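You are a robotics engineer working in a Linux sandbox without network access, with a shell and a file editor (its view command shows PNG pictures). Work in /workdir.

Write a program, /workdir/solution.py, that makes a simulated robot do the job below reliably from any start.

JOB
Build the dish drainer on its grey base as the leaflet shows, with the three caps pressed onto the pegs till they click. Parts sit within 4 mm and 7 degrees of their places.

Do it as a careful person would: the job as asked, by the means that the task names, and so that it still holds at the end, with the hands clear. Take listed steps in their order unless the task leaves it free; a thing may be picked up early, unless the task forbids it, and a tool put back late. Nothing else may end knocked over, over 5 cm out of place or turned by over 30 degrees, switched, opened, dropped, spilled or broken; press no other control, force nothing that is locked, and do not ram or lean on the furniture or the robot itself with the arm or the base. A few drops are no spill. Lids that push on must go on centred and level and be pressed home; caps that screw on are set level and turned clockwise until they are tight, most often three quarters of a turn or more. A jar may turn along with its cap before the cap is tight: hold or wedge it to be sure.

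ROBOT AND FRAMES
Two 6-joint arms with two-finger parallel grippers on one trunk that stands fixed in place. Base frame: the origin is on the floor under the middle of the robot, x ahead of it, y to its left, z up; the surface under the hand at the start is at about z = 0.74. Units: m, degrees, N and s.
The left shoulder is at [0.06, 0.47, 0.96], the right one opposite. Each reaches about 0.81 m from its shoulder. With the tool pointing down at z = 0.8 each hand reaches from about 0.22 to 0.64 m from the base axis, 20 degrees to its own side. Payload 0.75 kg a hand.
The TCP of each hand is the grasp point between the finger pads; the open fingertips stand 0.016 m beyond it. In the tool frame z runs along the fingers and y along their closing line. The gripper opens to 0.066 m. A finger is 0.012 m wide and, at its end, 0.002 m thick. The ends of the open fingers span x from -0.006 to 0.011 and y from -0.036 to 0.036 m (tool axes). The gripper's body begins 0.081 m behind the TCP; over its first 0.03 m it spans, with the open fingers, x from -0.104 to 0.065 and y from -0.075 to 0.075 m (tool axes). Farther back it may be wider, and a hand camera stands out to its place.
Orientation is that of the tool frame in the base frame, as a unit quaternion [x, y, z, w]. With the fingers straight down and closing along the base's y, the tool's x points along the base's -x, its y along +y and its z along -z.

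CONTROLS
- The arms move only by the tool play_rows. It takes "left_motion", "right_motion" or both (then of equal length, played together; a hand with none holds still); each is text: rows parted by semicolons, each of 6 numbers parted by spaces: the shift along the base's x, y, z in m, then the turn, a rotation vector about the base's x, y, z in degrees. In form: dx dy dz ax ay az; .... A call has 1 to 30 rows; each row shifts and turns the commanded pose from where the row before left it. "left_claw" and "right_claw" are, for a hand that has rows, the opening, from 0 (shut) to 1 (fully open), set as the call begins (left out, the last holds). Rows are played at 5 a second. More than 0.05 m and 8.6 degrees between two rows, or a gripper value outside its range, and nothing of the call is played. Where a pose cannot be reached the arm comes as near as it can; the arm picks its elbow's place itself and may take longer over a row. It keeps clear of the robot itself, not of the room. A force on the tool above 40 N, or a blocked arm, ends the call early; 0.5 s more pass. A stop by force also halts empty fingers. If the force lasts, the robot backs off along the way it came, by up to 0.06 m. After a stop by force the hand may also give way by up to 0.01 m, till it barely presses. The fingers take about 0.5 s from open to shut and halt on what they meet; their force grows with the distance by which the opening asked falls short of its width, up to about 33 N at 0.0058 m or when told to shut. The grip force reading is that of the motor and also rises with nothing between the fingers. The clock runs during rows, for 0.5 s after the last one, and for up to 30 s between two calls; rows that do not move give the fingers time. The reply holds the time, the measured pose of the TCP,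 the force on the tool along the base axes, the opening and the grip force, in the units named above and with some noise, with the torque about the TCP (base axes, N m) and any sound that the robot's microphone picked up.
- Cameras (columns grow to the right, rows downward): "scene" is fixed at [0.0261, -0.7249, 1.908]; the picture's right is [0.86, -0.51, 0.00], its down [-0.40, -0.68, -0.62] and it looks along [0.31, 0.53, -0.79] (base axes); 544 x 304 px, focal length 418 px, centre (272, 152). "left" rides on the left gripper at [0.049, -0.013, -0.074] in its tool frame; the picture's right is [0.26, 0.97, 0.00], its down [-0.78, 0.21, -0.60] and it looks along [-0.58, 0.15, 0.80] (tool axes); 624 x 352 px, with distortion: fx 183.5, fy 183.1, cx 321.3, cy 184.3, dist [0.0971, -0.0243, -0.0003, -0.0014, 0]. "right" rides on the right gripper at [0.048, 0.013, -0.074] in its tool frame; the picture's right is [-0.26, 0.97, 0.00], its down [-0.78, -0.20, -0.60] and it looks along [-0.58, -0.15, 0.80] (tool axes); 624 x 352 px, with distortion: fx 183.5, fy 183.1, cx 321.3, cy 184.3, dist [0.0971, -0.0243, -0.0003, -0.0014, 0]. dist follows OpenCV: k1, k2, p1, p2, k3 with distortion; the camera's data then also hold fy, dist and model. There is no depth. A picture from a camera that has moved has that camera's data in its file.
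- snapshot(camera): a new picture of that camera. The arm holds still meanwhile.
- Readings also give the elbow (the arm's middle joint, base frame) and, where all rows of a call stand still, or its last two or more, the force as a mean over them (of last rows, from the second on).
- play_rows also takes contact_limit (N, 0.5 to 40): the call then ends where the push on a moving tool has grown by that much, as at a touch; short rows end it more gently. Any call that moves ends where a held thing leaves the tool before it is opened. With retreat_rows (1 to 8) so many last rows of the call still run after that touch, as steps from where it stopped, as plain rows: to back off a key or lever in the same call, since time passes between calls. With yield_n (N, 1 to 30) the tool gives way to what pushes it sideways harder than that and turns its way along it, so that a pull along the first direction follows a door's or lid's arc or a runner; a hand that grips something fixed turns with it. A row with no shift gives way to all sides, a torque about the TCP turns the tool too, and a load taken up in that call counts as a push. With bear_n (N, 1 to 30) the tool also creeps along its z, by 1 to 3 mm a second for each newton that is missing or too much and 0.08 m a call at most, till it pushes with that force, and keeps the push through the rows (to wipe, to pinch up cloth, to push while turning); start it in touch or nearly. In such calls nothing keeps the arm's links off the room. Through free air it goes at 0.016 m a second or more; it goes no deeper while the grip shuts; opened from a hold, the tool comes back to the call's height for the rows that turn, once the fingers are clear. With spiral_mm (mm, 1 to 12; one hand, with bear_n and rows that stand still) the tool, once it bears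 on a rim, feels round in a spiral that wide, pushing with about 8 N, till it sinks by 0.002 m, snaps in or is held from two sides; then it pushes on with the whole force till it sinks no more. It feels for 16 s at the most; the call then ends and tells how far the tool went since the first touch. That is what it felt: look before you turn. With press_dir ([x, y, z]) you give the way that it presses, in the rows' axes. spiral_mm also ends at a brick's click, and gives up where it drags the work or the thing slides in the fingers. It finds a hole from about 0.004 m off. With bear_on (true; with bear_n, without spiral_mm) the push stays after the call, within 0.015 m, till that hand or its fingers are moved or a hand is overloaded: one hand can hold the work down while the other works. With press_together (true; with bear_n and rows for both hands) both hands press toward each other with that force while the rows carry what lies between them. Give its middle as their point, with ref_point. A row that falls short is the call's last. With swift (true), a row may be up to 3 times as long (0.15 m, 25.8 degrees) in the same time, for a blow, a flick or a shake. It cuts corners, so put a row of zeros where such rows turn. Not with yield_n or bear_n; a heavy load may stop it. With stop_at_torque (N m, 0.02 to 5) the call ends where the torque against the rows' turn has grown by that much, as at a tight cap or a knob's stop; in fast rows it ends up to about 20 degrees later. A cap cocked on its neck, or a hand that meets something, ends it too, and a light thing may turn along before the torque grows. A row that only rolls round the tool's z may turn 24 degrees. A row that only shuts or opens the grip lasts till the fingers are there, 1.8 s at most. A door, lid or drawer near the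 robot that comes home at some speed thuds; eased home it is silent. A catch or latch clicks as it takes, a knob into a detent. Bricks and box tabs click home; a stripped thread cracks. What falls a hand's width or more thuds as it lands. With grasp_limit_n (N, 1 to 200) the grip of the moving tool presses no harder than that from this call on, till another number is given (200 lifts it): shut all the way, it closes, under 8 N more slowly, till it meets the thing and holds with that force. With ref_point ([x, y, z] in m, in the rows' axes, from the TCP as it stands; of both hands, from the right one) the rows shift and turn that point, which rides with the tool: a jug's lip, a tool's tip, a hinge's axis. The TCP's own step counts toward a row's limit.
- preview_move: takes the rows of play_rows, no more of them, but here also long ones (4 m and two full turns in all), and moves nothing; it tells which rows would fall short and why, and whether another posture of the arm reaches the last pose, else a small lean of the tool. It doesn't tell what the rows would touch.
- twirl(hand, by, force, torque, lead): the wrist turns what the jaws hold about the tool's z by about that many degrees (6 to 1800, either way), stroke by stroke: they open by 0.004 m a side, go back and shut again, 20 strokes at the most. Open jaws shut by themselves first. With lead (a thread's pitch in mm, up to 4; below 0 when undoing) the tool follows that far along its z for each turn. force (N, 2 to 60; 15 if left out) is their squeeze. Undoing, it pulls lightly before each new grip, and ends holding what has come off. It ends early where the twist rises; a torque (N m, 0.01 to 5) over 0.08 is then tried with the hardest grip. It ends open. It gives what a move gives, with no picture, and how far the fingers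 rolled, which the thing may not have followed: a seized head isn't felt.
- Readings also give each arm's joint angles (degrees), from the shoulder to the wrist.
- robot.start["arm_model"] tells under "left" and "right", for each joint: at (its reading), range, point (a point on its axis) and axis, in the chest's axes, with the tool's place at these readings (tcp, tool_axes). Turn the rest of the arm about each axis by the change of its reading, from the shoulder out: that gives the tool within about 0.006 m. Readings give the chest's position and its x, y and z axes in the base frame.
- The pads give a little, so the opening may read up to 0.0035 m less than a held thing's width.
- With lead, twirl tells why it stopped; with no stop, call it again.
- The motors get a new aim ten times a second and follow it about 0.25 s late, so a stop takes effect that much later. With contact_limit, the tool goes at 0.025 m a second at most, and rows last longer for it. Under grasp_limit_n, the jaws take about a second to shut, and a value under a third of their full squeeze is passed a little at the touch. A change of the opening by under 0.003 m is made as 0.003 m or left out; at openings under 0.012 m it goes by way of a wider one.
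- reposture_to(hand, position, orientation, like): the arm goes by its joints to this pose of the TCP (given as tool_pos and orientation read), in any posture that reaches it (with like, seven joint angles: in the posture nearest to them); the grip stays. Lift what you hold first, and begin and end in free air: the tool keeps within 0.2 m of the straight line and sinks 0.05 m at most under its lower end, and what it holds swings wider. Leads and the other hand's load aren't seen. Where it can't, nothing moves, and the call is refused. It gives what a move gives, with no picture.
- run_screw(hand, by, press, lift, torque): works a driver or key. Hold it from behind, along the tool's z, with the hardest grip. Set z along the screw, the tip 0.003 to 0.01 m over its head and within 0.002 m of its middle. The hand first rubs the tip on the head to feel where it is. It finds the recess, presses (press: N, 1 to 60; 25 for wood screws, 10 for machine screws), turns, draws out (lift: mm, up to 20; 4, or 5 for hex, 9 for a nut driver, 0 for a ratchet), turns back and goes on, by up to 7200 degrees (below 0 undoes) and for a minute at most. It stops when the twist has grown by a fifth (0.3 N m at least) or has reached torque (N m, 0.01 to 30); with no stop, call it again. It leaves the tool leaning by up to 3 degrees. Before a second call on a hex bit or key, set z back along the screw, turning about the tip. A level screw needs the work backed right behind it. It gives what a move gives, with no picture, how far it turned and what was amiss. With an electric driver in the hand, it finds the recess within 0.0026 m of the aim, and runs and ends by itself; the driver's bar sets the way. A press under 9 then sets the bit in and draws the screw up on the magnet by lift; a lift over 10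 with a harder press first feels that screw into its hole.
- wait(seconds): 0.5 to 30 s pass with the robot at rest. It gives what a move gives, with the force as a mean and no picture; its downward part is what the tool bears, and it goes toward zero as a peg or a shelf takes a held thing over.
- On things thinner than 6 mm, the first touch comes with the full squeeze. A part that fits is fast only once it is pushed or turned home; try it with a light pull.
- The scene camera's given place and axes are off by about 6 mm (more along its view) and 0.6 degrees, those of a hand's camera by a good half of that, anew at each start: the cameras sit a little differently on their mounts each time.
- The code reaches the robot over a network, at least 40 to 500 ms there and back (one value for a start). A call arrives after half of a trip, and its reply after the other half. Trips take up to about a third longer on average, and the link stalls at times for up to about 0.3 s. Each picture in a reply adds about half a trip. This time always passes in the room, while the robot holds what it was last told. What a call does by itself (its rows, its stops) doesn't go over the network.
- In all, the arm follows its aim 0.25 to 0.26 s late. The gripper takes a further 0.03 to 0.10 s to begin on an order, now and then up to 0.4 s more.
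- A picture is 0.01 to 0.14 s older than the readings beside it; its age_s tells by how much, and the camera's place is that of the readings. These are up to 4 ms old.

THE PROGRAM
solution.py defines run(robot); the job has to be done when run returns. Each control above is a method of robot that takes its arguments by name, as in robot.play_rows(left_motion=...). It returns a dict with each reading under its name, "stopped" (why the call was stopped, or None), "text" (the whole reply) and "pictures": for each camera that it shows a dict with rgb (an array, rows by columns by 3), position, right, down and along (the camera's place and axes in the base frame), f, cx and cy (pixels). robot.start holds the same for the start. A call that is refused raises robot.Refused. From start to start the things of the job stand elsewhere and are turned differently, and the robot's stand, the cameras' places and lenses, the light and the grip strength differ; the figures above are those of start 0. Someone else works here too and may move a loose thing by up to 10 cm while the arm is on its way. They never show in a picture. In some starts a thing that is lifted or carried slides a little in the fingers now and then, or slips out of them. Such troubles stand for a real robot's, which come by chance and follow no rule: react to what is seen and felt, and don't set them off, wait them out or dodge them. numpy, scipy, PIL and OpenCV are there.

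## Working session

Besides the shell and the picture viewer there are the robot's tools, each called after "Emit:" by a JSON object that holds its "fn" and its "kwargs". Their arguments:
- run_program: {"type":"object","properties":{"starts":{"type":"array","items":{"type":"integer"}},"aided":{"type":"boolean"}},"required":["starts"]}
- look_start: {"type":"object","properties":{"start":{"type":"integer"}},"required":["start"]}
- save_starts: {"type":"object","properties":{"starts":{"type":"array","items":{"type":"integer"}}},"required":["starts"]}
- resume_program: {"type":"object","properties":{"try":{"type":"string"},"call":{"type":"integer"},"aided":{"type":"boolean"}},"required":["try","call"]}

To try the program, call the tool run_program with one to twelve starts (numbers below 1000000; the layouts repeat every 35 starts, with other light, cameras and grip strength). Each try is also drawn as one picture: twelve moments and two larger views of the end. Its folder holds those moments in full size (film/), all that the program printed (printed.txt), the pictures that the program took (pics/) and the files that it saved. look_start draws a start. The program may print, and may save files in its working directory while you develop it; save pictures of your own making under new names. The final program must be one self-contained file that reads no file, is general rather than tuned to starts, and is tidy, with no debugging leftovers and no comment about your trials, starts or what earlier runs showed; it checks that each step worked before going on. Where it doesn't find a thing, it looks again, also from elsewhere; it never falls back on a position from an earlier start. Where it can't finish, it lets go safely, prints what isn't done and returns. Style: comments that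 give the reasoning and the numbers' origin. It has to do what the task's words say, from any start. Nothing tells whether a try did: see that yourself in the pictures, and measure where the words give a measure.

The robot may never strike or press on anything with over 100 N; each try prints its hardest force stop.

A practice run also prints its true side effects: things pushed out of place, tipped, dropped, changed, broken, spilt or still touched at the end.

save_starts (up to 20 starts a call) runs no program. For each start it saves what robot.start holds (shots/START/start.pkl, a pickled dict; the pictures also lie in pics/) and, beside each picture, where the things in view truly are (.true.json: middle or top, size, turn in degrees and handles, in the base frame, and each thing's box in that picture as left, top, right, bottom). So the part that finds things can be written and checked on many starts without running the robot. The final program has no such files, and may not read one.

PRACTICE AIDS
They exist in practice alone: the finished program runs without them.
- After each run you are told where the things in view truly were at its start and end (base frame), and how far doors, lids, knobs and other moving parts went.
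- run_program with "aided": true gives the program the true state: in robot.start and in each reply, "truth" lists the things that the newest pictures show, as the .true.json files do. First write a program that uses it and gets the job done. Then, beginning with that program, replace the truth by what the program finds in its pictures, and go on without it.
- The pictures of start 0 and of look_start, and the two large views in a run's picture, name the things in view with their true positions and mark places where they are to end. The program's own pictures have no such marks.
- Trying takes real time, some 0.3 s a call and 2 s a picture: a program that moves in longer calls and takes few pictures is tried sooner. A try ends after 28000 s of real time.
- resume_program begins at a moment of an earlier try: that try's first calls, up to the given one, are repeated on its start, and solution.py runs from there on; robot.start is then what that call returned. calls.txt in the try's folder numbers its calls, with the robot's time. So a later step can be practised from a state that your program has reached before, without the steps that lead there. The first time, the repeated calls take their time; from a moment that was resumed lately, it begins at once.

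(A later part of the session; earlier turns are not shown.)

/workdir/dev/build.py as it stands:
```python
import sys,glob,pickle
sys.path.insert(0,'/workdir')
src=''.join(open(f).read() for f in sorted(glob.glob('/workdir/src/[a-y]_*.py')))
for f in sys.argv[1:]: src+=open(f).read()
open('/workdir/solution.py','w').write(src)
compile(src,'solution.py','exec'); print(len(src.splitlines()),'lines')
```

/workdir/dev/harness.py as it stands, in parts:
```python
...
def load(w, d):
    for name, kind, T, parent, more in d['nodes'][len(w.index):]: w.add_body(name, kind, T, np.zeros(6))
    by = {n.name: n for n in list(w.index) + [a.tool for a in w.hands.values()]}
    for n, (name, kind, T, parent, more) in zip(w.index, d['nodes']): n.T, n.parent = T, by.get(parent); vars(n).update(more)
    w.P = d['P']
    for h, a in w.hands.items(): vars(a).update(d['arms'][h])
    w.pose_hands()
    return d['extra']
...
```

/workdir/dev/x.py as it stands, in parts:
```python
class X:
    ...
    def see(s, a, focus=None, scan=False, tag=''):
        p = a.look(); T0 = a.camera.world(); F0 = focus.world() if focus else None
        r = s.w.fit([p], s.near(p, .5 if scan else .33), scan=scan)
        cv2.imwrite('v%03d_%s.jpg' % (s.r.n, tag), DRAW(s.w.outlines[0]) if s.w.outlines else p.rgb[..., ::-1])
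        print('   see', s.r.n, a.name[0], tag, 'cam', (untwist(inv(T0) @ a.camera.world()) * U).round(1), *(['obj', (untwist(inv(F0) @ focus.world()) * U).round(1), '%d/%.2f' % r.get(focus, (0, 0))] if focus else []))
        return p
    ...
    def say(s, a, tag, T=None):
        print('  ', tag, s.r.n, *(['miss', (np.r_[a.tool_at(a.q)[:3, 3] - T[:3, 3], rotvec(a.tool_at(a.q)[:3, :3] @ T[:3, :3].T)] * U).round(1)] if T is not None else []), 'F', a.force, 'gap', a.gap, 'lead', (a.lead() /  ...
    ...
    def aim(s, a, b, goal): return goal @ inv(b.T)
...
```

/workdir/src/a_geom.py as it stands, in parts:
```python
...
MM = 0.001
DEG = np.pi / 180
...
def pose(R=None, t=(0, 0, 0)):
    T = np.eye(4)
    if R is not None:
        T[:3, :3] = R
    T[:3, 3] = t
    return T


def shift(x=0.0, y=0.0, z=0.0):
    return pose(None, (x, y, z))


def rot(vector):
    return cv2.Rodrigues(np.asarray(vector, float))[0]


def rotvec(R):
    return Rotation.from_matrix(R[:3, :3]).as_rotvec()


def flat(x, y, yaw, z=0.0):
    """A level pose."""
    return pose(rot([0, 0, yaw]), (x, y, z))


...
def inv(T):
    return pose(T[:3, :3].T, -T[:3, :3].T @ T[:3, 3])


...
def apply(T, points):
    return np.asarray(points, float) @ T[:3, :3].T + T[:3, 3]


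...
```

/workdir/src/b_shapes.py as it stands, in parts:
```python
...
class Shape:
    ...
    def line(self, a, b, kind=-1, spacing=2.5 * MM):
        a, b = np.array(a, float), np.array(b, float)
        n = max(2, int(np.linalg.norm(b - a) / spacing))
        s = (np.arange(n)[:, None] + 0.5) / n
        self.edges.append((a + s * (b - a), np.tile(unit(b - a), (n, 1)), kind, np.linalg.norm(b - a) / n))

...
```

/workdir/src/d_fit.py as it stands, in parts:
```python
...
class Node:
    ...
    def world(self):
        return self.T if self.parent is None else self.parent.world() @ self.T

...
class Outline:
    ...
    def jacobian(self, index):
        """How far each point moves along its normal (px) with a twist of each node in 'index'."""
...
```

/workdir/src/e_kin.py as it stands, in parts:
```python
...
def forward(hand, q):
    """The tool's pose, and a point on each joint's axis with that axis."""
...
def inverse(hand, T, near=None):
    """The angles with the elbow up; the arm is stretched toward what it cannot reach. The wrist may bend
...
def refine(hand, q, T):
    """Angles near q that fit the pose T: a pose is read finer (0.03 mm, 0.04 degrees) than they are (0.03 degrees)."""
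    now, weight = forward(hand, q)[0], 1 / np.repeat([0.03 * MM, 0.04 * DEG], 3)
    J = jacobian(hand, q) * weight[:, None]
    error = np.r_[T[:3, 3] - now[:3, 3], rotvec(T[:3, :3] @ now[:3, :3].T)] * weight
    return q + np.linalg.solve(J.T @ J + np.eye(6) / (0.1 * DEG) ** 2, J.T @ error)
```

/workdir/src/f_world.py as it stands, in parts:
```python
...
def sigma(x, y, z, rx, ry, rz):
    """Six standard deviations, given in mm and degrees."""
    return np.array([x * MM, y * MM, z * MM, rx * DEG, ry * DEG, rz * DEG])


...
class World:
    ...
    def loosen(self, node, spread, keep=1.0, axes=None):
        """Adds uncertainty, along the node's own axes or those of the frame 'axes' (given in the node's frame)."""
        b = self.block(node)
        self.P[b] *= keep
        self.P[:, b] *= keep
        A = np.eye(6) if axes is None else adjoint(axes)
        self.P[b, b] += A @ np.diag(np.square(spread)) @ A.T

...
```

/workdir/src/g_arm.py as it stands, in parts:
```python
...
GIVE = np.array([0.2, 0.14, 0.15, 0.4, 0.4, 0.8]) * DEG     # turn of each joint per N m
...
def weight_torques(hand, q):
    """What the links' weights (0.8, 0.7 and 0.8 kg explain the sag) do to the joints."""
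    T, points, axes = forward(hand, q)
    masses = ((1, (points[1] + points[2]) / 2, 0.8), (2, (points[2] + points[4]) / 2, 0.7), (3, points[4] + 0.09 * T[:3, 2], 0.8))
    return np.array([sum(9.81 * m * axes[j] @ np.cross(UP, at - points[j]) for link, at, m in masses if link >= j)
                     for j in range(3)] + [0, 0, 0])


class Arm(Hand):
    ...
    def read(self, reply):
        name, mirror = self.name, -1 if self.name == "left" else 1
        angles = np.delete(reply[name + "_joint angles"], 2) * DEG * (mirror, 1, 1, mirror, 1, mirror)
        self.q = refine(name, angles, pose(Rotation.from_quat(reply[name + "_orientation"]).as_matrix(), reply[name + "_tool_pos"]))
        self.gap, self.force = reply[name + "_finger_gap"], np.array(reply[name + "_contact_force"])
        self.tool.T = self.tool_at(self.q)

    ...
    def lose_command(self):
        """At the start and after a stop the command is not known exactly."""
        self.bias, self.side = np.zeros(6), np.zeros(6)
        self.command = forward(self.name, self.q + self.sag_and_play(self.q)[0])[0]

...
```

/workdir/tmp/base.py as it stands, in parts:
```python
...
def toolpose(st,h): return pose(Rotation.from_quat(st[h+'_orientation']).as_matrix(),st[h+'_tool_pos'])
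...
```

View /workdir/tmp/a.png

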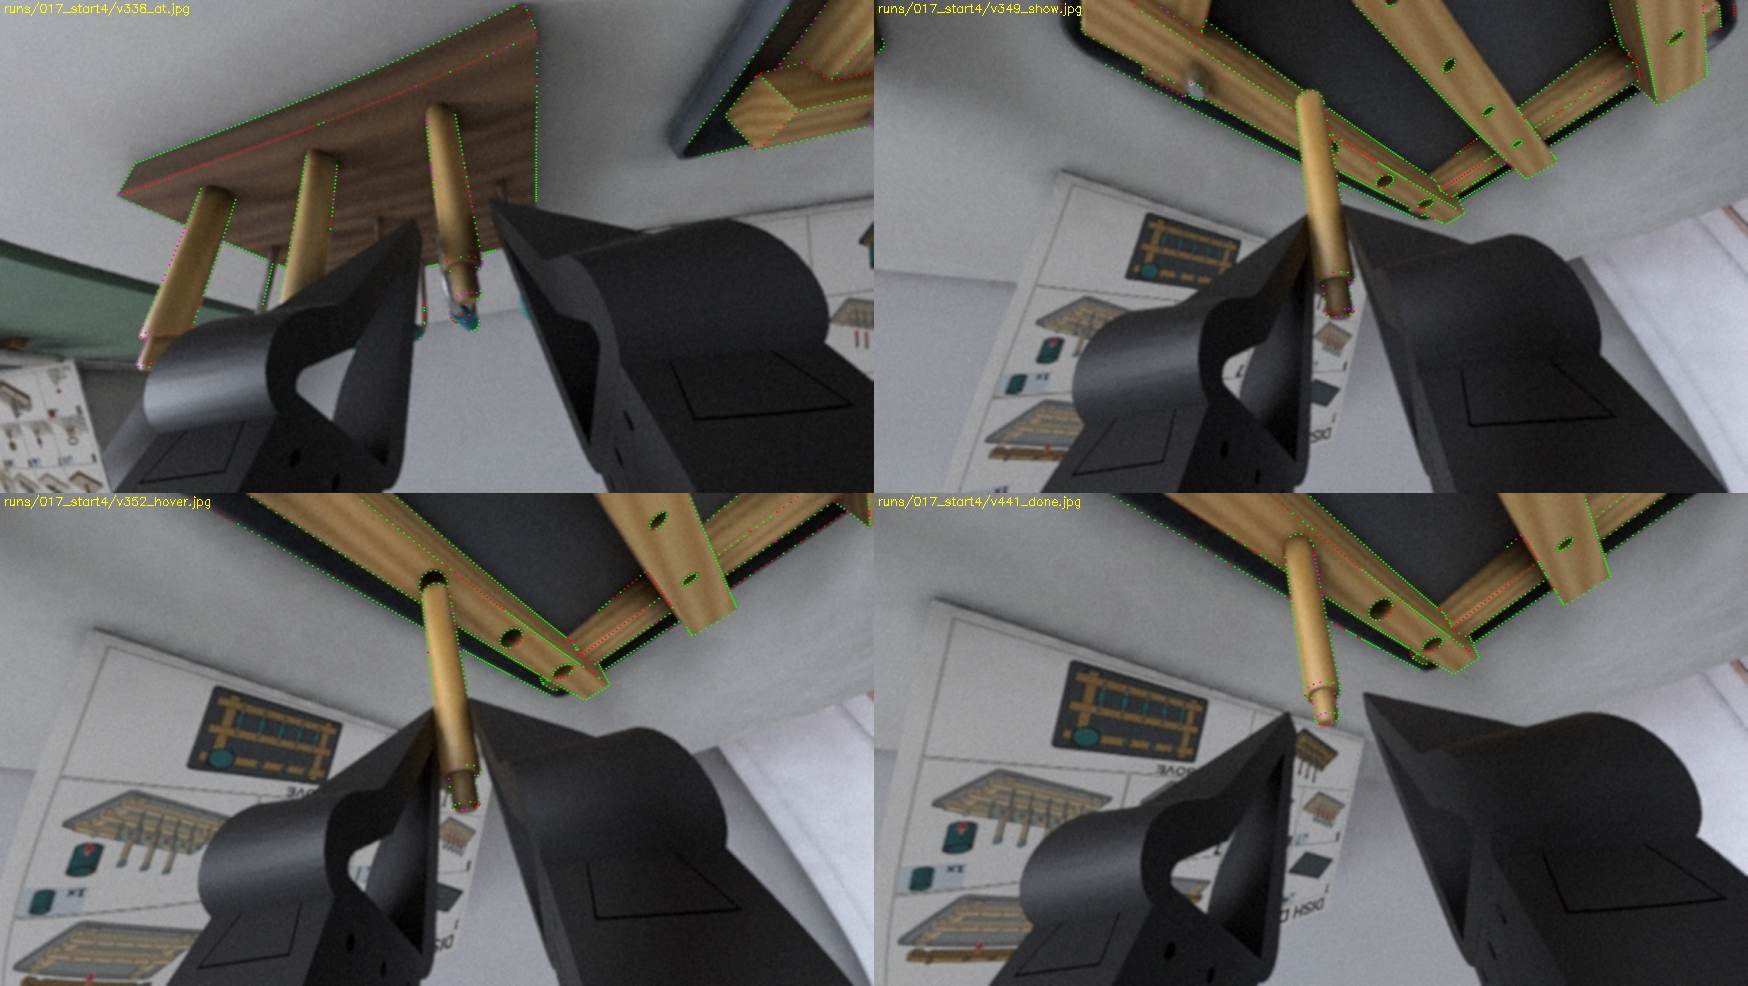

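```bash
cd /workdir; cat tmp/k3.py | head -40; cat > tmp/f1.py <<'EOF'
exec(open('/workdir/tmp/base.py').read())
def series(run,ck,hand):
    d=pickle.load(open('/workdir/runs/%s/%s.pkl'%ck,'rb')); C=d['arms'][hand]['command'].copy(); out=[]
    for n,name,kw,r in pickle.load(open(f'/workdir/runs/{run}/log.pkl','rb')):
        if name!='play_rows' or hand+'_motion' not in kw: continue
        for row in kw[hand+'_motion'].split(';'):
            v=np.array(row.split(),float); C=pose(rot(v[3:]*DEG)@C[:3,:3],C[:3,3]+v[:3])
        m=-1 if hand=='left' else 1
        q=refine(hand,np.delete(r[hand+'_joint angles'],2)*DEG*(m,1,1,m,1,m),toolpose(r,hand))
        qc=refine(hand,refine(hand,q,C),C)
        out.append((n,q,qc,np.r_[r[hand+'_contact_force'],r[hand+'_torque']]))
    return out
for run,ck in (('017_start4',('013_start4','drv')),('016_start4',('015_start4','shown'))):
    S=series(run,ck,'right')
    lead=np.array([s[2]-s[1] for s in S]); tau=np.array([jacobian('right',s[1]).T@s[3] for s in S]); load=np.array([weight_torques('right',s[1]) for s in S])
    for j in range(6):
        y=lead[:,j]+GIVE[j]*load[:,j]
        A=np.c_[tau[:,j],np.ones(len(S))]; c=np.linalg.lstsq(A,y,rcond=None)[0]
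        print(run,j,(c/DEG).round(3),'sd lead %.3f resid %.3f'%(y.std()/DEG,(y-A@c).std()/DEG))
EOF
python3 tmp/f1.py
```

```text
exec(open('/workdir/tmp/base.py').read())
def series(run,ck,h):
    L=pickle.load(open(f'runs/{run}/log.pkl','rb'))
    d=pickle.load(open(f'runs/{ck}.pkl','rb')); C=d['arms'][h]['command'].copy(); q=d['arms'][h]['q']; m=-1 if h=='left' else 1
    qc=refine(h,refine(h,q,C),C); out=[]
    for n,name,kw,r in L:
        if h+'_motion' not in kw and name!='wait': continue
        path=[qc]
        for row in kw.get(h+'_motion','0 0 0 0 0 0').split(';'):
            v=np.array(row.split(),float); C=pose(rot(v[3:]*DEG)@C[:3,:3],C[:3,3]+v[:3]); qc=inverse(h,C,qc); path.append(qc)
        q1=refine(h,np.delete(r[h+'_joint angles'],2)*DEG*(m,1,1,m,1,m),toolpose(r,h))
        out.append(dict(n=n,path=np.array(path),q0=q,q=q1,F=np.r_[r[h+'_contact_force'],r[h+'_torque']],gap=r[h+'_finger_gap'],t=r['t'])); q=q1
    return out
if __name__=='__main__':
  S=series('012_start4','011_start4/bearer-1','left')
  for o in S:
    if 146<=o['n']<=211:
        print(o['n'],'%2d'%(len(o['path'])-1),' | '.join('%6.2f %6.2f %5.2f'%(a,b,c) for a,b,c in zip((o['path'][-1]-o['path'][0])/DEG,(o['q']-o['q0'])/DEG,(o['path'][-1]-o['q'])/DEG)),'g2 %.1f'%weight_torques('left',o['q'])[1])
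017_start4 0 [-0.52 -0.09] sd lead 0.354 resid 0.259
017_start4 1 [-0.29 -0.34] sd lead 0.874 resid 0.676
017_start4 2 [-0.17  0.5 ] sd lead 0.575 resid 0.424
017_start4 3 [0.04 0.09] sd lead 0.200 resid 0.200
017_start4 4 [-0.01 -0.32] sd lead 0.240 resid 0.240
017_start4 5 [-2.12 -0.24] sd lead 0.267 resid 0.240
016_start4 0 [-0.26 -0.07] sd lead 0.231 resid 0.215
016_start4 1 [-0.23 -0.26] sd lead 0.864 resid 0.753
016_start4 2 [-0.16  0.27] sd lead 0.570 resid 0.379
016_start4 3 [ 0.14 -0.03] sd lead 0.127 resid 0.126
016_start4 4 [ 0.04 -0.13] sd lead 0.257 resid 0.247
016_start4 5 [-3.33 -0.04] sd lead 0.263 resid 0.183
```

```bash
cd /workdir; cat > dev/e1.py <<'EOF'
START, CK = 4, ('017_start4', 'shown')
REACH = .596
def foot(b, goal): return (inv(goal) @ b.world())[:3, 3].round(4) * 1000
def raw(x, a, rows=1, **kw):
    r = x.r.play_rows(**{a.name + '_motion': ';'.join(['0 0 0 0 0 0'] * rows)}, **kw)
    for arm in x.w.hands.values(): arm.read(r)
    return r
def txt(r): return [l for l in r['text'].split('\n') if not l.startswith(('left_', 'right_', 'chest'))]
def main(x, w, L, R, tray):
    b = x.B['peg'][0]; rail = x.B['peg rail'][0]
    def goal(depth=.0, dx=0, dy=0):
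        return flat(*apply(rail.world(), (.024, 0, .028))[:2], 49 * DEG, .785 - depth) @ shift(dx * MM, dy * MM)
    for n, (dx, dy, N, sp) in enumerate(((0, 2, 5, 3), (2.5, 0, 8, 4), (-2, -1, 3, 3), (0, -2.5, 5, 4))):
        if n:
            R.line(x.aim(R, b, goal(depth=-.02, dx=-45)), .02); x.w.loosen(b, sigma(.5, .2, .5, .3, 3, .2), axes=inv(b.T)); x.see(R, b, True, 'show')
        R.line(x.aim(R, b, goal(depth=-.012, dx=dx, dy=dy)), .02)
        R.line(x.aim(R, b, goal(depth=-.008, dx=dx, dy=dy)), .02)
        R.line(x.aim(R, b, goal(depth=-.003, dx=dx, dy=dy)), .02); f0 = foot(b, goal()); l0 = R.lead() / DEG
        r = raw(x, R, 3, bear_n=N, spiral_mm=sp, press_dir=[0, 0, -1])
        print('SPIRAL', dx, dy, f0, foot(b, goal()), R.force, r['stopped'], txt(r), l0, R.lead() / DEG)
        r = raw(x, R, 3); print('   still', foot(b, goal()), R.force, txt(r))
        R.lose_command()
        T = shift(0, 0, .012 - foot(b, goal())[2] * MM) @ R.tool.T
        R.line(T, .004, learn=False); x.say(R, 'up', T)
        for k in range(2):
            T = shift(0, 0, .01) @ T; R.line(T); x.say(R, 'up', T)
    for d in ((0, 0, .03), (0.02, 0, 0), (0, 0, -.02)):
        N = shift(*d) @ forward('right', R.q)[0]
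        r = x.r.reposture_to(hand='right', position=list(N[:3, 3]), orientation=list(Rotation.from_matrix(N[:3, :3]).as_quat())); R.read(r)
        print('REP', (forward('right', R.q)[0][:3, 3] - N[:3, 3]) * 1000, (R.q - inverse('right', N, R.q)) / DEG, txt(r))
EOF
python3 dev/build.py dev/harness.py dev/x.py dev/e1.py
```

```text
1166 lines
```

Emit:
{"fn": "resume_program", "kwargs": {"try": "017_start4", "call": 349}}

```text
start 4: the program ran to its end; ended at 514 s after 41 calls; force stops 0; side effects: drainer peg0 is still touched; picture: runs/018_start4/film.png
truly, at the start (base frame, m): drainer base middle [0.459, 0.038, 0.75], turned -92.0 degrees; notched bearer middle [0.37, 0.42, 0.753], turned -103.0 degrees; notched bearer middle [0.41, 0.515, 0.753], turned -87.0 degrees; hoop rail middle [0.407, 0.253, 0.754], turned 0.0 degrees; hoop rail middle [0.433, 0.302, 0.754], turned 2.0 degrees; peg rail middle [0.426, 0.356, 0.761], turned 1.0 degrees; plate hoop middle [0.528, -0.23, 0.794], turned -86.0 degrees; plate hoop middle [0.531, -0.274, 0.794], turned -86.0 degrees; plate hoop middle [0.535, -0.318, 0.794], turned -86.0 degrees; plate hoop middle [0.538, -0.361, 0.794], turned -86.0 degrees; plate hoop middle [0.541, -0.405, 0.794], turned -86.0 degrees; glass peg middle [0.437, -0.259, 0.8], turned -86.0 degrees; glass peg middle [0.442, -0.325, 0.8], turned -86.0 degrees; glass peg middle [0.447, -0.39, 0.8], turned -86.0 degrees; cutlery cup middle [0.325, -0.261, 0.785], turned -74.0 degrees; peg cap middle [0.286, -0.378, 0.749], turned 116.0 degrees
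truly, at the end (base frame, m): drainer base middle [0.409, 0.044, 0.75], turned -91.0 degrees; notched bearer middle [0.411, 0.163, 0.759], turned -91.0 degrees; notched bearer middle [0.406, -0.077, 0.759], turned -91.0 degrees; hoop rail middle [0.332, 0.044, 0.771], turned -91.0 degrees; hoop rail middle [0.408, 0.043, 0.771], turned -91.0 degrees; peg rail middle [0.484, 0.041, 0.778], turned -91.0 degrees; glass peg middle [0.494, 0.008, 0.84], turned -31.0 degrees; glass peg middle [0.442, -0.325, 0.8], turned -86.0 degrees; glass peg middle [0.447, -0.39, 0.8], turned -86.0 degrees; cutlery cup middle [0.325, -0.261, 0.785], turned -74.0 degrees; peg cap middle [0.247, -0.108, 0.749], turned 126.0 degrees; leaflet middle [0.764, 0.06, 0.873], turned -97.0 degrees; hoop holder middle [0.507, -0.32, 0.752], turned -86.0 degrees
till [  7.4   0.6 -16.7] [-1.5 -3.2  0. ] ['t: 449.0', "right joints allow a turn about the tool's z of: [170.0, -170.0]"]
   up 365 miss [-0.3  0.  -3.2 -0.3 -0.1  0. ] F [ 0.  -0.6 -4.6] gap 0.0126 lead [-0.1  -2.42 -1.05  0.35  0.12 -0.16] 
   up 366 miss [-0.1  0.3 -2.4 -0.3 -0.1  0. ] F [-0.7  0.3 -4.2] gap 0.0126 lead [-0.41 -2.45 -0.85  0.39 -0.03 -0.42] 
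   up 367 miss [-0.2 -0.1 -1.3 -0.2 -0.  -0. ] F [-0.6  0.  -4.5] gap 0.0126 lead [-0.41 -2.42 -0.89  0.39 -0.12 -0.42] 
   see 369 r show cam [0.1 0.1 0.  0.  0.  0. ] obj [-2.1  0.1  0.1 -0.   1.5 -0. ] 17/0.61
SPIRAL -2 -1 [-3.2  0.2  0.9] [-5.7 -0.3 -1.5] [3.7 5.9 4.6] None ['t: 474.8', "right joints allow a turn about the tool's z of: [170.0, -170.0]", 'the right tool went since the first touch: [-0.0018, -0.0036, -0.0015]'] [ 0.26 -0.4  -0.68  0.23  0.36  0.1 ] [ 0.37  0.62 -3.29  0.1   2.51  0.03]
   still [-5.7 -0.3 -1.5] [3.7 5.3 5.2] ['t: 476.1', "right joints allow a turn about the tool's z of: [170.0, -170.0]"]
   up 375 miss [ -4.5  -4.5 -13.3  -1.6   1.4   0.6] F [ 1.2  2.4 -5.2] gap 0.0126 lead [ 0.03 -2.87 -1.58 -0.29 -0.89  0.66] 
   up 376 miss [ -4.4  -6.  -14.5  -1.9   1.1   0.8] F [ 0.6 -0.9 -5.4] gap 0.0126 lead [ 0.36 -2.74 -2.01  0.   -0.72  1.07] 
   up 377 miss [-2.6 -4.1 -8.  -1.   0.7  0.1] F [ 1.6  0.2 -4.1] gap 0.0126 lead [ 0.42 -2.54 -2.36 -0.03 -0.52  0.77] 
   see 379 r show cam [-0.   0.1  0.2 -0.   0.   0. ] obj [ 0.9 -0.1  0.   0.  -0.3 -0. ] 17/0.76
SPIRAL 0 -2.5 [-2.5 -2.2  4. ] [  4.2   0.8 -20.1] [-5.9 -6.5  6.5] None ['t: 504.8', "right joints allow a turn about the tool's z of: [170.0, -170.0]", 'the right tool went since the first touch: [-0.0005, -0.0002, -0.0017]'] [ 0.56 -2.6  -1.64 -0.15 -0.38  0.73] [ 0.46 -3.95 -4.65 -0.89  5.94  2.01]
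   still [  4.2   0.8 -20.1] [-5.8 -5.3  7.2] ['t: 506.1', "right joints allow a turn about the tool's z of: [170.0, -170.0]"]
   up 385 miss [ -3.4  -4.3 -18.6  -1.5   1.3  -0.3] F [ 3.   4.3 -5.3] gap 0.0126 lead [-0.01 -3.37 -1.79  0.25 -0.23 -0.49] 
   up 386 miss [ -3.6  -5.7 -18.9  -1.6   1.2  -0.1] F [ 1.6  2.8 -4.2] gap 0.0126 lead [-0.22 -3.11 -2.31  0.24 -0.05 -0.47] 
   up 387 miss [ -1.6  -3.8 -10.5  -0.9   0.9  -0.2] F [ 0.1  0.  -4.8] gap 0.0126 lead [ 0.48 -3.11 -2.28  0.09 -0.28 -0.4 ] 
REP [ -3.9  -3.6 -22.4] [ 0.01  1.52  0.72  0.15  0.34 -0.19] ['t: 511.6']
REP [ -5.1  -3.3 -14.7] [ 0.18  0.52  1.32 -0.2  -0.02  0.24] ['t: 512.6']
REP [1.8 1.8 2.4] [-0.    0.13 -0.55 -0.01 -0.11  0.13] ['t: 513.5']
```

```bash
cd /workdir; cat runs/018_start4/printed.txt | cut -c1-600
```

```text
SPIRAL 0 2 [-1.   1.1  2.5] [  3.1   1.5 -16.7] [-3.7 -3.2  1.4] stopped in row 3 (right hand): it sank and bears again, or is held from two sides; the commanded pose is now the measured one ['t: 433.7', "right joints allow a turn about the tool's z of: [170.0, -170.0]", 'the right tool went since the first touch: [0.0007, 0.0005, -0.0144]', 'stopped in row 3 (right hand): it sank and bears again, or is held from two sides; the commanded pose is now the measured one'] [ 0.29 -0.68 -0.33  0.03 -0.01 -0.28] [ 0.34 -2.15 -1.49 -0.18  3.26 -0.01]
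   still [  2.9   1.4 -16.6] [-2.9 -3.2 -0.9] ['t: 435.0', "right joints allow a turn about the tool's z of: [170.0, -170.0]"]
   up 355 miss [ 0.4  0.  -3.6 -0.2  0.  -0.1] F [ 0.2 -0.8 -4.5] gap 0.0126 lead [-0.02 -2.53 -0.86  0.14  0.07 -0.14] 
   up 356 miss [-0.4  0.2 -4.1 -0.2  0.1  0.2] F [-0.2  0.3 -4.7] gap 0.0126 lead [ 0.01 -2.52 -0.93  0.09  0.01 -0.16] 
   up 357 miss [-0.6  0.5 -2.3  0.1  0.2 -0.1] F [-0.4  0.8 -4.3] gap 0.0126 lead [-0.01 -2.51 -0.98  0.05  0.05  0.27] 
   see 359 r show cam [0.1 0.1 0.1 0.  0.  0. ] obj [-1.9 -0.1  0.1 -0.2  1.4 -0.1] 16/0.76
SPIRAL 2.5 0 [2.2 0.5 1.6] [  7.4   0.3 -16.7] [-3.8 -3.2  1.8] stopped in row 3 (right hand): it sank and bears again, or is held from two sides; the commanded pose is now the measured one ['t: 447.7', "right joints allow a turn about the tool's z of: [170.0, -170.0]", 'the right tool went since the first touch: [0.0006, 0.0005, -0.0162]', 'stopped in row 3 (right hand): it sank and bears again, or is held from two sides; the commanded pose is now the measured one'] [-0.35 -0.78 -0.04 -0.06 -0.01  0.39] [-0.31 -2.12 -1.44 -0.1   3.77  0.34]
   still [  7.4   0.6 -16.7] [-1.5 -3.2  0. ] ['t: 449.0', "right joints allow a turn about the tool's z of: [170.0, -170.0]"]
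   up 365 miss [-0.3  0.  -3.2 -0.3 -0.1  0. ] F [ 0.  -0.6 -4.6] gap 0.0126 lead [-0.1  -2.42 -1.05  0.35  0.12 -0.16] 
   up 366 miss [-0.1  0.3 -2.4 -0.3 -0.1  0. ] F [-0.7  0.3 -4.2] gap 0.0126 lead [-0.41 -2.45 -0.85  0.39 -0.03 -0.42] 
   up 367 miss [-0.2 -0.1 -1.3 -0.2 -0.  -0. ] F [-0.6  0.  -4.5] gap 0.0126 lead [-0.41 -2.42 -0.89  0.39 -0.12 -0.42] 
   see 369 r show cam [0.1 0.1 0.  0.  0.  0. ] obj [-2.1  0.1  0.1 -0.   1.5 -0. ] 17/0.61
SPIRAL -2 -1 [-3.2  0.2  0.9] [-5.7 -0.3 -1.5] [3.7 5.9 4.6] None ['t: 474.8', "right joints allow a turn about the tool's z of: [170.0, -170.0]", 'the right tool went since the first touch: [-0.0018, -0.0036, -0.0015]'] [ 0.26 -0.4  -0.68  0.23  0.36  0.1 ] [ 0.37  0.62 -3.29  0.1   2.51  0.03]
   still [-5.7 -0.3 -1.5] [3.7 5.3 5.2] ['t: 476.1', "right joints allow a turn about the tool's z of: [170.0, -170.0]"]
   up 375 miss [ -4.5  -4.5 -13.3  -1.6   1.4   0.6] F [ 1.2  2.4 -5.2] gap 0.0126 lead [ 0.03 -2.87 -1.58 -0.29 -0.89  0.66] 
   up 376 miss [ -4.4  -6.  -14.5  -1.9   1.1   0.8] F [ 0.6 -0.9 -5.4] gap 0.0126 lead [ 0.36 -2.74 -2.01  0.   -0.72  1.07] 
   up 377 miss [-2.6 -4.1 -8.  -1.   0.7  0.1] F [ 1.6  0.2 -4.1] gap 0.0126 lead [ 0.42 -2.54 -2.36 -0.03 -0.52  0.77] 
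   see 379 r show cam [-0.   0.1  0.2 -0.   0.   0. ] obj [ 0.9 -0.1  0.   0.  -0.3 -0. ] 17/0.76
SPIRAL 0 -2.5 [-2.5 -2.2  4. ] [  4.2   0.8 -20.1] [-5.9 -6.5  6.5] None ['t: 504.8', "right joints allow a turn about the tool's z of: [170.0, -170.0]", 'the right tool went since the first touch: [-0.0005, -0.0002, -0.0017]'] [ 0.56 -2.6  -1.64 -0.15 -0.38  0.73] [ 0.46 -3.95 -4.65 -0.89  5.94  2.01]
   still [  4.2   0.8 -20.1] [-5.8 -5.3  7.2] ['t: 506.1', "right joints allow a turn about the tool's z of: [170.0, -170.0]"]
   up 385 miss [ -3.4  -4.3 -18.6  -1.5   1.3  -0.3] F [ 3.   4.3 -5.3] gap 0.0126 lead [-0.01 -3.37 -1.79  0.25 -0.23 -0.49] 
   up 386 miss [ -3.6  -5.7 -18.9  -1.6   1.2  -0.1] F [ 1.6  2.8 -4.2] gap 0.0126 lead [-0.22 -3.11 -2.31  0.24 -0.05 -0.47] 
   up 387 miss [ -1.6  -3.8 -10.5  -0.9   0.9  -0.2] F [ 0.1  0.  -4.8] gap 0.0126 lead [ 0.48 -3.11 -2.28  0.09 -0.28 -0.4 ] 
REP [ -3.9  -3.6 -22.4] [ 0.01  1.52  0.72  0.15  0.34 -0.19] ['t: 511.6']
REP [ -5.1  -3.3 -14.7] [ 0.18  0.52  1.32 -0.2  -0.02  0.24] ['t: 512.6']
REP [1.8 1.8 2.4] [-0.    0.13 -0.55 -0.01 -0.11  0.13] ['t: 513.5']
```

```bash
cd /workdir; cat > tmp/f2.py <<'EOF'
exec(open('/workdir/tmp/base.py').read())
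src=open('tmp/k3.py').read().split("if __name__")[0].split('\n',1)[1]; exec(src)
S=[]
for run,ck,h in (('017_start4','013_start4/drv','right'),('016_start4','015_start4/shown','right'),('015_start4','013_start4/drv','right')):
    S+=series(run,ck,h)
q=np.array([o['q'] for o in S])/DEG; qc=np.array([o['path'][-1] for o in S])/DEG
print(len(S))
for j in range(6):
    steps=np.arange(.08,1.5,.0005)
    a=np.abs(np.exp(2j*np.pi*q[:,j][:,None]/steps).mean(0)); r=(q-qc)[:,j]; r=r-r.mean()
    b=np.abs((r[:,None]*np.exp(2j*np.pi*qc[:,j][:,None]/steps)).mean(0))/r.std()
    print(j,'reading',steps[a.argmax()],a.max().round(2),'resid',steps[b.argmax()],b.max().round(2), 'sd',r.std().round(2))
for o in S[19:75]:
    print(o['n'],'%2d'%(len(o['path'])-1),' | '.join('%6.2f %6.2f %5.2f'%(a,b,c) for a,b,c in zip((o['path'][-1]-o['path'][0])/DEG,(o['q']-o['q0'])/DEG,(o['path'][-1]-o['q'])/DEG)))
EOF
python3 tmp/f2.py
```

```text
259
0 reading 1.4385000000000012 0.47 resid 1.4355000000000013 0.47 sd 0.31
1 reading 1.116500000000001 0.14 resid 0.6690000000000005 0.15 sd 0.92
2 reading 0.1720000000000001 0.14 resid 0.1860000000000001 0.19 sd 0.76
3 reading 1.4750000000000014 0.23 resid 1.4170000000000011 0.24 sd 0.24
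4 reading 0.3160000000000002 0.16 resid 0.10650000000000003 0.17 sd 0.41
5 reading 1.4515000000000013 0.18 resid 1.4555000000000013 0.17 sd 0.36
355  4  -0.65  -0.02 -0.40 |   0.39   0.69 -1.00 |   0.45   0.36  0.25 |   0.38   0.16  0.28 |  -0.83  -0.79 -0.34 |  -0.15  -0.59 -0.03
356  5   0.08  -0.08 -0.25 |  -2.82  -0.72 -3.10 |  -2.74  -2.60  0.11 |   0.02   0.19  0.12 |   2.96   3.20 -0.58 |  -0.59  -0.36 -0.27
357  3  -0.08  -0.04 -0.29 | -11.03 -11.22 -2.91 |  19.42  18.55  0.97 |  -0.31  -0.53  0.35 |  -7.43  -7.44 -0.57 |   1.53   1.46 -0.21
359  3   0.75   0.11  0.35 |  12.80  11.04 -1.15 | -20.11 -18.72 -0.41 |   0.51   0.82  0.03 |   8.70   8.48 -0.35 |  -0.95  -0.94 -0.22
360  1   0.02  -0.00  0.37 |   0.15   0.15 -1.14 |   1.41   0.49  0.51 |  -0.64  -0.31 -0.30 |  -0.65  -0.67 -0.34 |   1.08   0.67  0.19
361  1   0.01  -0.01  0.39 |   0.21   0.06 -1.00 |   0.31   0.72  0.11 |  -0.07   0.01 -0.38 |  -0.56  -0.76 -0.13 |   0.08  -0.02  0.30
362  4   0.02   0.02  0.39 |   0.53   0.22 -0.68 |   0.47   0.15  0.43 |  -0.08  -0.04 -0.42 |  -1.05  -0.68 -0.51 |  -0.02   0.07  0.21
363  2  -0.02   0.19  0.18 |  -2.71   0.01 -3.40 |  -1.66  -2.14  0.91 |   0.18  -0.39  0.15 |   1.31   2.18 -1.38 |   0.07   0.39 -0.12
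364  3  -0.75  -0.05 -0.52 | -10.93 -11.84 -2.49 |  19.08  19.53  0.46 |   0.14   0.16  0.13 |  -6.77  -7.71 -0.45 |  -0.99  -0.35 -0.76
366  3  -0.26  -0.23 -0.55 |  12.17  10.65 -0.97 | -18.09 -17.31 -0.32 |   0.19   0.12  0.20 |   5.85   6.23 -0.83 |  -0.28  -0.49 -0.55
367  1  -0.08  -0.19 -0.44 |   0.18   0.11 -0.90 |   1.43   0.69  0.42 |   0.14   0.23  0.11 |  -0.86  -1.31 -0.38 |  -0.04  -0.33 -0.26
368  1   0.71  -0.03  0.30 |   0.25   0.34 -0.99 |   0.29   0.43  0.28 |   0.04  -0.10  0.25 |  -0.49  -0.33 -0.54 |   0.73   0.29  0.19
369  4   0.05   0.04  0.31 |   0.46   0.06 -0.58 |   0.55   0.35  0.49 |  -0.10   0.06  0.10 |  -1.12  -0.86 -0.80 |  -0.00  -0.04  0.22
370  2  -0.06   0.08  0.17 |  -2.68  -0.73 -2.53 |  -1.60  -0.51 -0.60 |   0.06  -0.20  0.36 |   1.28   0.56 -0.09 |  -0.04   0.40 -0.22
371  3   0.13   0.23  0.07 | -10.74 -11.13 -2.14 |  18.62  18.17 -0.15 |  -0.20  -0.18  0.34 |  -6.52  -6.29 -0.33 |  -0.56  -0.12 -0.65
373  3  -0.81  -0.20 -0.54 |  12.31  10.79 -0.61 | -18.43 -17.15 -1.44 |   0.28   0.24  0.37 |   5.94   5.47  0.15 |  -0.20  -0.32 -0.54
374  1  -0.00   0.02 -0.57 |   0.27   0.44 -0.78 |  -0.05  -0.70 -0.79 |   0.13  -0.03  0.54 |  -0.23   0.30 -0.38 |  -0.03   0.04 -0.61
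375  1   0.02  -0.18 -0.36 |   0.17   0.45 -1.06 |   1.33   0.20  0.34 |   0.08   0.51  0.11 |  -0.49  -0.19 -0.68 |   0.04  -0.36 -0.21
376  4   0.65   0.18  0.11 |   0.34   0.21 -0.94 |   0.85   0.59  0.61 |  -0.47  -0.13 -0.24 |  -1.33  -1.33 -0.68 |   0.83   0.53  0.08
377  3   0.03   0.02  0.12 |  -2.28  -0.37 -2.85 |  -2.26  -1.47 -0.18 |   0.14  -0.22  0.12 |   1.84   1.91 -0.76 |   0.11   0.19  0.01
378  3  -0.70  -0.28 -0.31 | -11.11 -11.56 -2.40 |  19.38  19.17  0.03 |  -0.22  -0.11  0.01 |  -7.11  -7.70 -0.17 |  -0.78  -0.65 -0.12
380  3   0.80   0.05  0.45 |  11.70  10.13 -0.83 | -17.87 -16.86 -0.98 |   0.43   0.33  0.10 |   6.65   6.60 -0.12 |   0.79   0.77 -0.10
381  1   0.11   0.34  0.22 |   0.25   0.22 -0.80 |   1.19   0.19  0.02 |  -0.43  -0.39  0.06 |  -0.63  -0.54 -0.20 |  -0.95  -0.77 -0.29
382  1  -0.72   0.00 -0.50 |   0.27   0.55 -1.08 |   0.35  -0.04  0.40 |   0.42   0.31  0.17 |  -0.57  -0.06 -0.70 |   0.76   0.27  0.20
383  4  -0.08  -0.05 -0.53 |   0.39   0.31 -0.99 |   0.78   0.11  1.07 |   0.03   0.21 -0.01 |  -1.28  -0.93 -1.06 |  -0.03   0.04  0.13
384  2   0.11  -0.11 -0.31 |  -2.14  -0.16 -2.98 |  -2.49  -1.21 -0.22 |   0.21   0.26 -0.06 |   1.93   1.16 -0.29 |   0.04   0.17 -0.00
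385  3  -0.11  -0.02 -0.40 | -10.66 -10.81 -2.82 |  18.55  17.40  0.93 |  -0.58  -0.66  0.02 |  -6.69  -6.19 -0.79 |  -0.66   0.04 -0.71
387  3   0.89   0.22  0.28 |  11.26   9.51 -1.08 | -16.94 -15.78 -0.22 |  -0.02   0.03 -0.03 |   5.47   5.28 -0.60 |   0.06  -0.43 -0.22
388  1  -0.01   0.14  0.13 |   0.29   0.53 -1.32 |   1.45  -0.08  1.31 |   0.00  -0.31  0.27 |  -0.83  -0.45 -0.97 |   0.78   0.93 -0.36
389  1  -0.65  -0.01 -0.51 |   0.11   0.17 -1.38 |   0.56   0.68  1.19 |   0.25   0.21  0.32 |  -0.65  -0.64 -0.99 |  -0.74  -0.38 -0.73
390  4  -0.05  -0.02 -0.54 |   0.56   0.11 -0.92 |   0.67   0.58  1.28 |  -0.02   0.14  0.15 |  -1.17  -1.10 -1.06 |   0.02  -0.25 -0.45
391  2   0.08  -0.00 -0.46 |  -2.48  -0.49 -2.91 |  -1.93  -0.28 -0.38 |   0.14   0.05  0.24 |   1.51   0.78 -0.32 |  -0.25  -0.05 -0.66
392  3  -0.30  -0.29 -0.47 | -10.41 -10.55 -2.77 |  18.15  16.74  1.03 |   0.05   0.16  0.14 |  -6.33  -5.95 -0.71 |  -0.05  -0.49 -0.22
394  3  -0.20  -0.21 -0.45 |  11.37   9.36 -0.75 | -17.50 -15.77 -0.70 |   0.16   0.06  0.24 |   6.10   5.89 -0.50 |   0.33   0.22 -0.11
395  1  -0.00  -0.02 -0.44 |   0.56   0.53 -0.73 |  -0.05  -0.17 -0.58 |   0.06   0.03  0.26 |  -0.78  -0.85 -0.42 |   0.01  -0.08 -0.02
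396  1   0.70   0.02  0.25 |   0.36   0.48 -0.84 |   1.45   0.53  0.35 |  -0.41  -0.25  0.10 |  -0.45  -0.43 -0.45 |  -0.08   0.09 -0.19
397  4  -0.01   0.01  0.23 |   0.54   0.10 -0.41 |   0.37   0.24  0.47 |   0.34   0.02  0.42 |  -1.04  -0.76 -0.72 |   0.09   0.17 -0.27
398  2   0.01   0.28 -0.04 |  -2.68  -0.16 -2.92 |  -1.63  -1.27  0.11 |  -0.10  -0.34  0.65 |   1.35   1.57 -0.95 |   0.17   0.63 -0.73
399  3  -0.47  -0.00 -0.51 | -10.16 -10.53 -2.56 |  17.68  17.27  0.52 |  -0.05   0.37  0.23 |  -6.04  -6.53 -0.46 |  -0.52  -0.68 -0.57
401  3  -0.06  -0.04 -0.53 |  11.65  10.01 -0.92 | -17.94 -16.84 -0.58 |   0.02   0.15  0.11 |   6.02   5.90 -0.34 |  -0.04  -0.26 -0.35
402  1  -0.04  -0.11 -0.47 |   0.26   0.79 -1.45 |   1.48  -0.33  1.22 |  -0.27  -0.15 -0.01 |  -0.70  -0.05 -0.99 |   0.65   0.42 -0.13
403  1   0.71   0.11  0.14 |  -1.67  -0.35 -2.77 |   0.59   1.22  0.60 |  -0.01  -0.42  0.39 |  -0.72  -1.04 -0.67 |   0.07   0.43 -0.49
404  4  -0.70  -0.04 -0.52 |   2.26   0.62 -1.12 |   0.45   0.32  0.73 |   0.31   0.48  0.23 |  -1.10  -0.95 -0.83 |  -0.69  -0.58 -0.61
405  3   0.01   0.02 -0.53 |   0.43   0.39 -1.07 |   0.37   0.33  0.77 |   0.04  -0.11  0.37 |  -0.81  -0.74 -0.89 |  -0.04   0.04 -0.68
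406  5   0.02  -0.03 -0.48 |  -2.94  -1.11 -2.91 |  -2.43  -1.41 -0.24 |  -0.11   0.18  0.09 |   2.84   2.12 -0.17 |   0.04  -0.09 -0.55
407  3  -0.03  -0.05 -0.46 | -10.59 -10.81 -2.68 |  18.67  17.51  0.92 |  -0.22  -0.47  0.34 |  -7.01  -6.27 -0.91 |  -0.09  -0.26 -0.39
409  3   0.64   0.04  0.14 |  10.81   9.29 -1.16 | -16.59 -15.34 -0.33 |   0.56   0.69  0.20 |   5.88   5.41 -0.44 |   0.49   0.30 -0.20
410  1   0.01  -0.01  0.17 |   0.28   0.06 -0.94 |   1.54   0.92  0.29 |  -0.43  -0.61  0.39 |  -0.73  -0.87 -0.30 |   0.05   0.30 -0.44
411  1  -0.01   0.02  0.13 |   0.38   0.53 -1.09 |  -1.09  -0.51 -0.29 |   0.31   0.37  0.33 |  -0.41  -0.07 -0.65 |  -0.60  -0.31 -0.72
412  5   0.02   0.03  0.13 |   0.55   0.44 -0.97 |   1.71   0.42  1.00 |   0.02   0.14  0.22 |  -1.11  -1.06 -0.70 |  -0.00  -0.36 -0.36
413  3   0.03   0.02  0.13 |  -2.41  -0.28 -3.10 |  -2.02  -1.43  0.41 |   0.14  -0.03  0.38 |   1.50   1.88 -1.08 |  -0.36  -0.14 -0.59
414  3  -0.72  -0.02 -0.56 |  -9.75  -9.90 -2.95 |  16.78  16.05  1.13 |  -0.35  -0.04  0.08 |  -5.59  -5.86 -0.81 |   0.92   0.65 -0.32
416  3   0.98   0.37  0.05 |  11.17   9.09 -0.87 | -17.33 -15.27 -0.93 |  -0.30  -0.63  0.40 |   6.53   5.83 -0.12 |   0.28   0.58 -0.62
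417  1  -0.73  -0.01 -0.66 |   0.53   0.89 -1.23 |  -0.18  -0.89 -0.22 |   0.37   0.28  0.49 |  -0.52  -0.02 -0.62 |  -0.68  -0.44 -0.85
418  1  -0.03  -0.22 -0.48 |   0.17   0.08 -1.14 |   1.56   0.99  0.35 |  -0.01   0.31  0.17 |  -0.60  -1.23  0.02 |   0.58  -0.15 -0.12
419  4   0.74   0.03  0.23 |   0.56   0.06 -0.64 |   0.35   0.45  0.25 |  -0.18  -0.14  0.13 |  -0.91  -0.60 -0.30 |   0.12   0.34 -0.35
```

```bash
cd /workdir; cat > tmp/f3.py <<'EOF'
exec(open('/workdir/tmp/base.py').read())
src=open('tmp/k3.py').read().split("if __name__")[0].split('\n',1)[1]; exec(src)
for run,ck,h in (('017_start4','013_start4/drv','right'),('016_start4','015_start4/shown','right')):
    S=series(run,ck,h)[12:]
    q=np.array([o['q'] for o in S]); qc=np.array([o['path'][-1] for o in S])
    C=np.array([forward(h,a)[0] for a in qc]); A=np.array([forward(h,a)[0] for a in q])
    E=np.array([np.r_[a[:3,3]-c[:3,3],rotvec(a[:3,:3]@c[:3,:3].T)] for a,c in zip(A,C)])*U
    print('cart err sd',E.std(0)); r=(q-qc)/DEG; print(np.corrcoef(r.T))
    feats={'x':C[:,0,3]*1000,'y':C[:,1,3]*1000,'z':C[:,2,3]*1000}
    for k,f in feats.items():
        steps=np.arange(.3,5,.002)
        for j in (3,4):
            rr=r[:,j]-r[:,j].mean(); b=np.abs((rr[:,None]*np.exp(2j*np.pi*f[:,None]/steps)).mean(0))/rr.std()
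            print(k,j,steps[b.argmax()].round(3),b.max().round(2),end=' | ')
        print()
    d=np.diff(r,axis=0); print('lag1',[np.corrcoef(r[1:,j],r[:-1,j])[0,1].round(2) for j in range(6)])
    for j in range(6):
        dc=np.array([o['path'][-1][j]-o['path'][-2][j] for o in S])/DEG
        print(j, np.c_[dc,r[:,j]][np.argsort(dc)][::6].T.round(2))
EOF
python3 tmp/f3.py
```

```text
cart err sd [3.19 3.15 9.91 0.73 0.65 0.35]
[[ 1.    0.1  -0.1  -0.08  0.13  0.29]
 [ 0.1   1.   -0.21 -0.12  0.27  0.2 ]
 [-0.1  -0.21  1.   -0.06 -0.76  0.  ]
 [-0.08 -0.12 -0.06  1.   -0.08 -0.66]
 [ 0.13  0.27 -0.76 -0.08  1.    0.1 ]
 [ 0.29  0.2   0.   -0.66  0.1   1.  ]]
x 3 4.978 0.23 | x 4 0.432 0.26 | 
y 3 3.536 0.3 | y 4 2.68 0.24 | 
z 3 1.226 0.3 | z 4 2.596 0.3 | 
lag1 [np.float64(0.41), np.float64(0.2), np.float64(0.07), np.float64(0.39), np.float64(0.2), np.float64(0.47)]
0 [[-0.75 -0.11 -0.05 -0.01 -0.   -0.   -0.    0.    0.    0.    0.02  0.05  0.08  0.71]
 [ 0.58  0.47  0.54 -0.13 -0.07  0.31  0.04 -0.04  0.57 -0.08  0.36 -0.24 -0.28 -0.3 ]]
1 [[-3.49 -3.27 -1.47 -0.24 -0.21  0.08  0.11  0.15  0.17  0.25  0.28  0.53  3.53  3.87]
 [ 2.91  2.56  1.42  2.92  3.4   0.94  0.97  0.68  1.06  0.8   0.94  1.23  0.51  0.97]]
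2 [[-7.38 -6.25 -5.67 -0.32 -0.27 -0.05  0.1   0.14  0.22  0.31  1.33  1.48  5.02  5.43]
 [ 1.21  0.58  0.33  0.6   0.18  0.58 -0.43 -1.   -0.44 -0.11 -0.34 -1.22 -1.13 -0.93]]
3 [[-0.64 -0.32 -0.14 -0.08 -0.   -0.   -0.    0.    0.    0.    0.02  0.11  0.25  0.42]
 [ 0.3  -0.08  0.24 -0.47 -0.35 -0.24  0.01 -0.65 -0.22 -0.   -0.12 -0.23 -0.17 -0.42]]
4 [[-4.05 -1.83 -0.86 -0.7  -0.57 -0.52 -0.41 -0.32 -0.25 -0.1   0.53  0.56  2.32  2.61]
 [ 0.46  0.46  0.38  0.99  0.7   0.62  0.65  1.06  0.34 -0.27  0.95  0.58  0.34 -0.29]]
5 [[-3.78 -0.68 -0.27 -0.03 -0.   -0.   -0.    0.    0.    0.    0.04  0.17  0.47  0.76]
 [ 0.58  0.85  0.61  0.61  0.1   0.27  0.12  0.67  0.62  0.55 -0.15  0.35  0.56 -0.2 ]]
cart err sd [2.14 2.22 9.39 0.8  0.5  0.29]
[[ 1.   -0.28  0.04 -0.23 -0.05  0.3 ]
 [-0.28  1.   -0.15  0.04  0.22  0.11]
 [ 0.04 -0.15  1.   -0.13 -0.87  0.36]
 [-0.23  0.04 -0.13  1.    0.02 -0.6 ]
 [-0.05  0.22 -0.87  0.02  1.   -0.25]
 [ 0.3   0.11  0.36 -0.6  -0.25  1.  ]]
x 3 1.276 0.29 | x 4 0.624 0.29 | 
y 3 0.308 0.24 | y 4 1.932 0.28 | 
z 3 0.606 0.32 | z 4 0.38 0.33 | 
lag1 [np.float64(0.31), np.float64(-0.31), np.float64(0.26), np.float64(0.37), np.float64(0.21), np.float64(0.24)]
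0 [[-1.17 -0.94 -0.61 -0.41 -0.05 -0.01 -0.   -0.    0.    0.01  1.02  1.2 ]
 [ 0.3  -0.03  0.32  0.33  0.37 -0.08  0.24 -0.03  0.34 -0.07  0.03 -0.08]]
1 [[-1.41 -0.82 -0.22 -0.18  0.06  0.1   0.12  0.25  0.52  1.07  2.02  2.12]
 [ 2.76  2.56  2.35  2.24  0.77  0.77  0.46  0.68  0.53  0.96  0.99  0.89]]
2 [[-4.41 -3.53 -0.83 -0.29 -0.24  0.13  0.18  0.28  0.4   0.61  3.12  3.66]
 [ 1.33  1.19  0.49  1.01  1.16 -0.24 -0.49 -0.64 -0.58 -0.73 -0.29 -0.45]]
3 [[-0.8  -0.55 -0.17 -0.09 -0.03 -0.    0.    0.    0.01  0.14  0.42  0.68]
 [ 0.2  -0.26  0.05 -0.04 -0.09  0.24  0.17 -0.22 -0.04  0.13 -0.13 -0.28]]
4 [[-3.54 -2.53 -0.78 -0.69 -0.59 -0.39 -0.29 -0.19  0.4   0.48  2.69  3.1 ]
 [ 0.47  0.66  0.49  0.04 -0.21  0.17  0.55 -0.12 -0.42 -0.11 -0.47 -0.26]]
5 [[-1.76 -1.42 -0.66 -0.48 -0.   -0.    0.    0.04  0.13  0.18  1.49  1.61]
 [ 0.3   0.17  0.31  0.34  0.22  0.25 -0.15  0.25 -0.22 -0.05 -0.26  0.28]]
```

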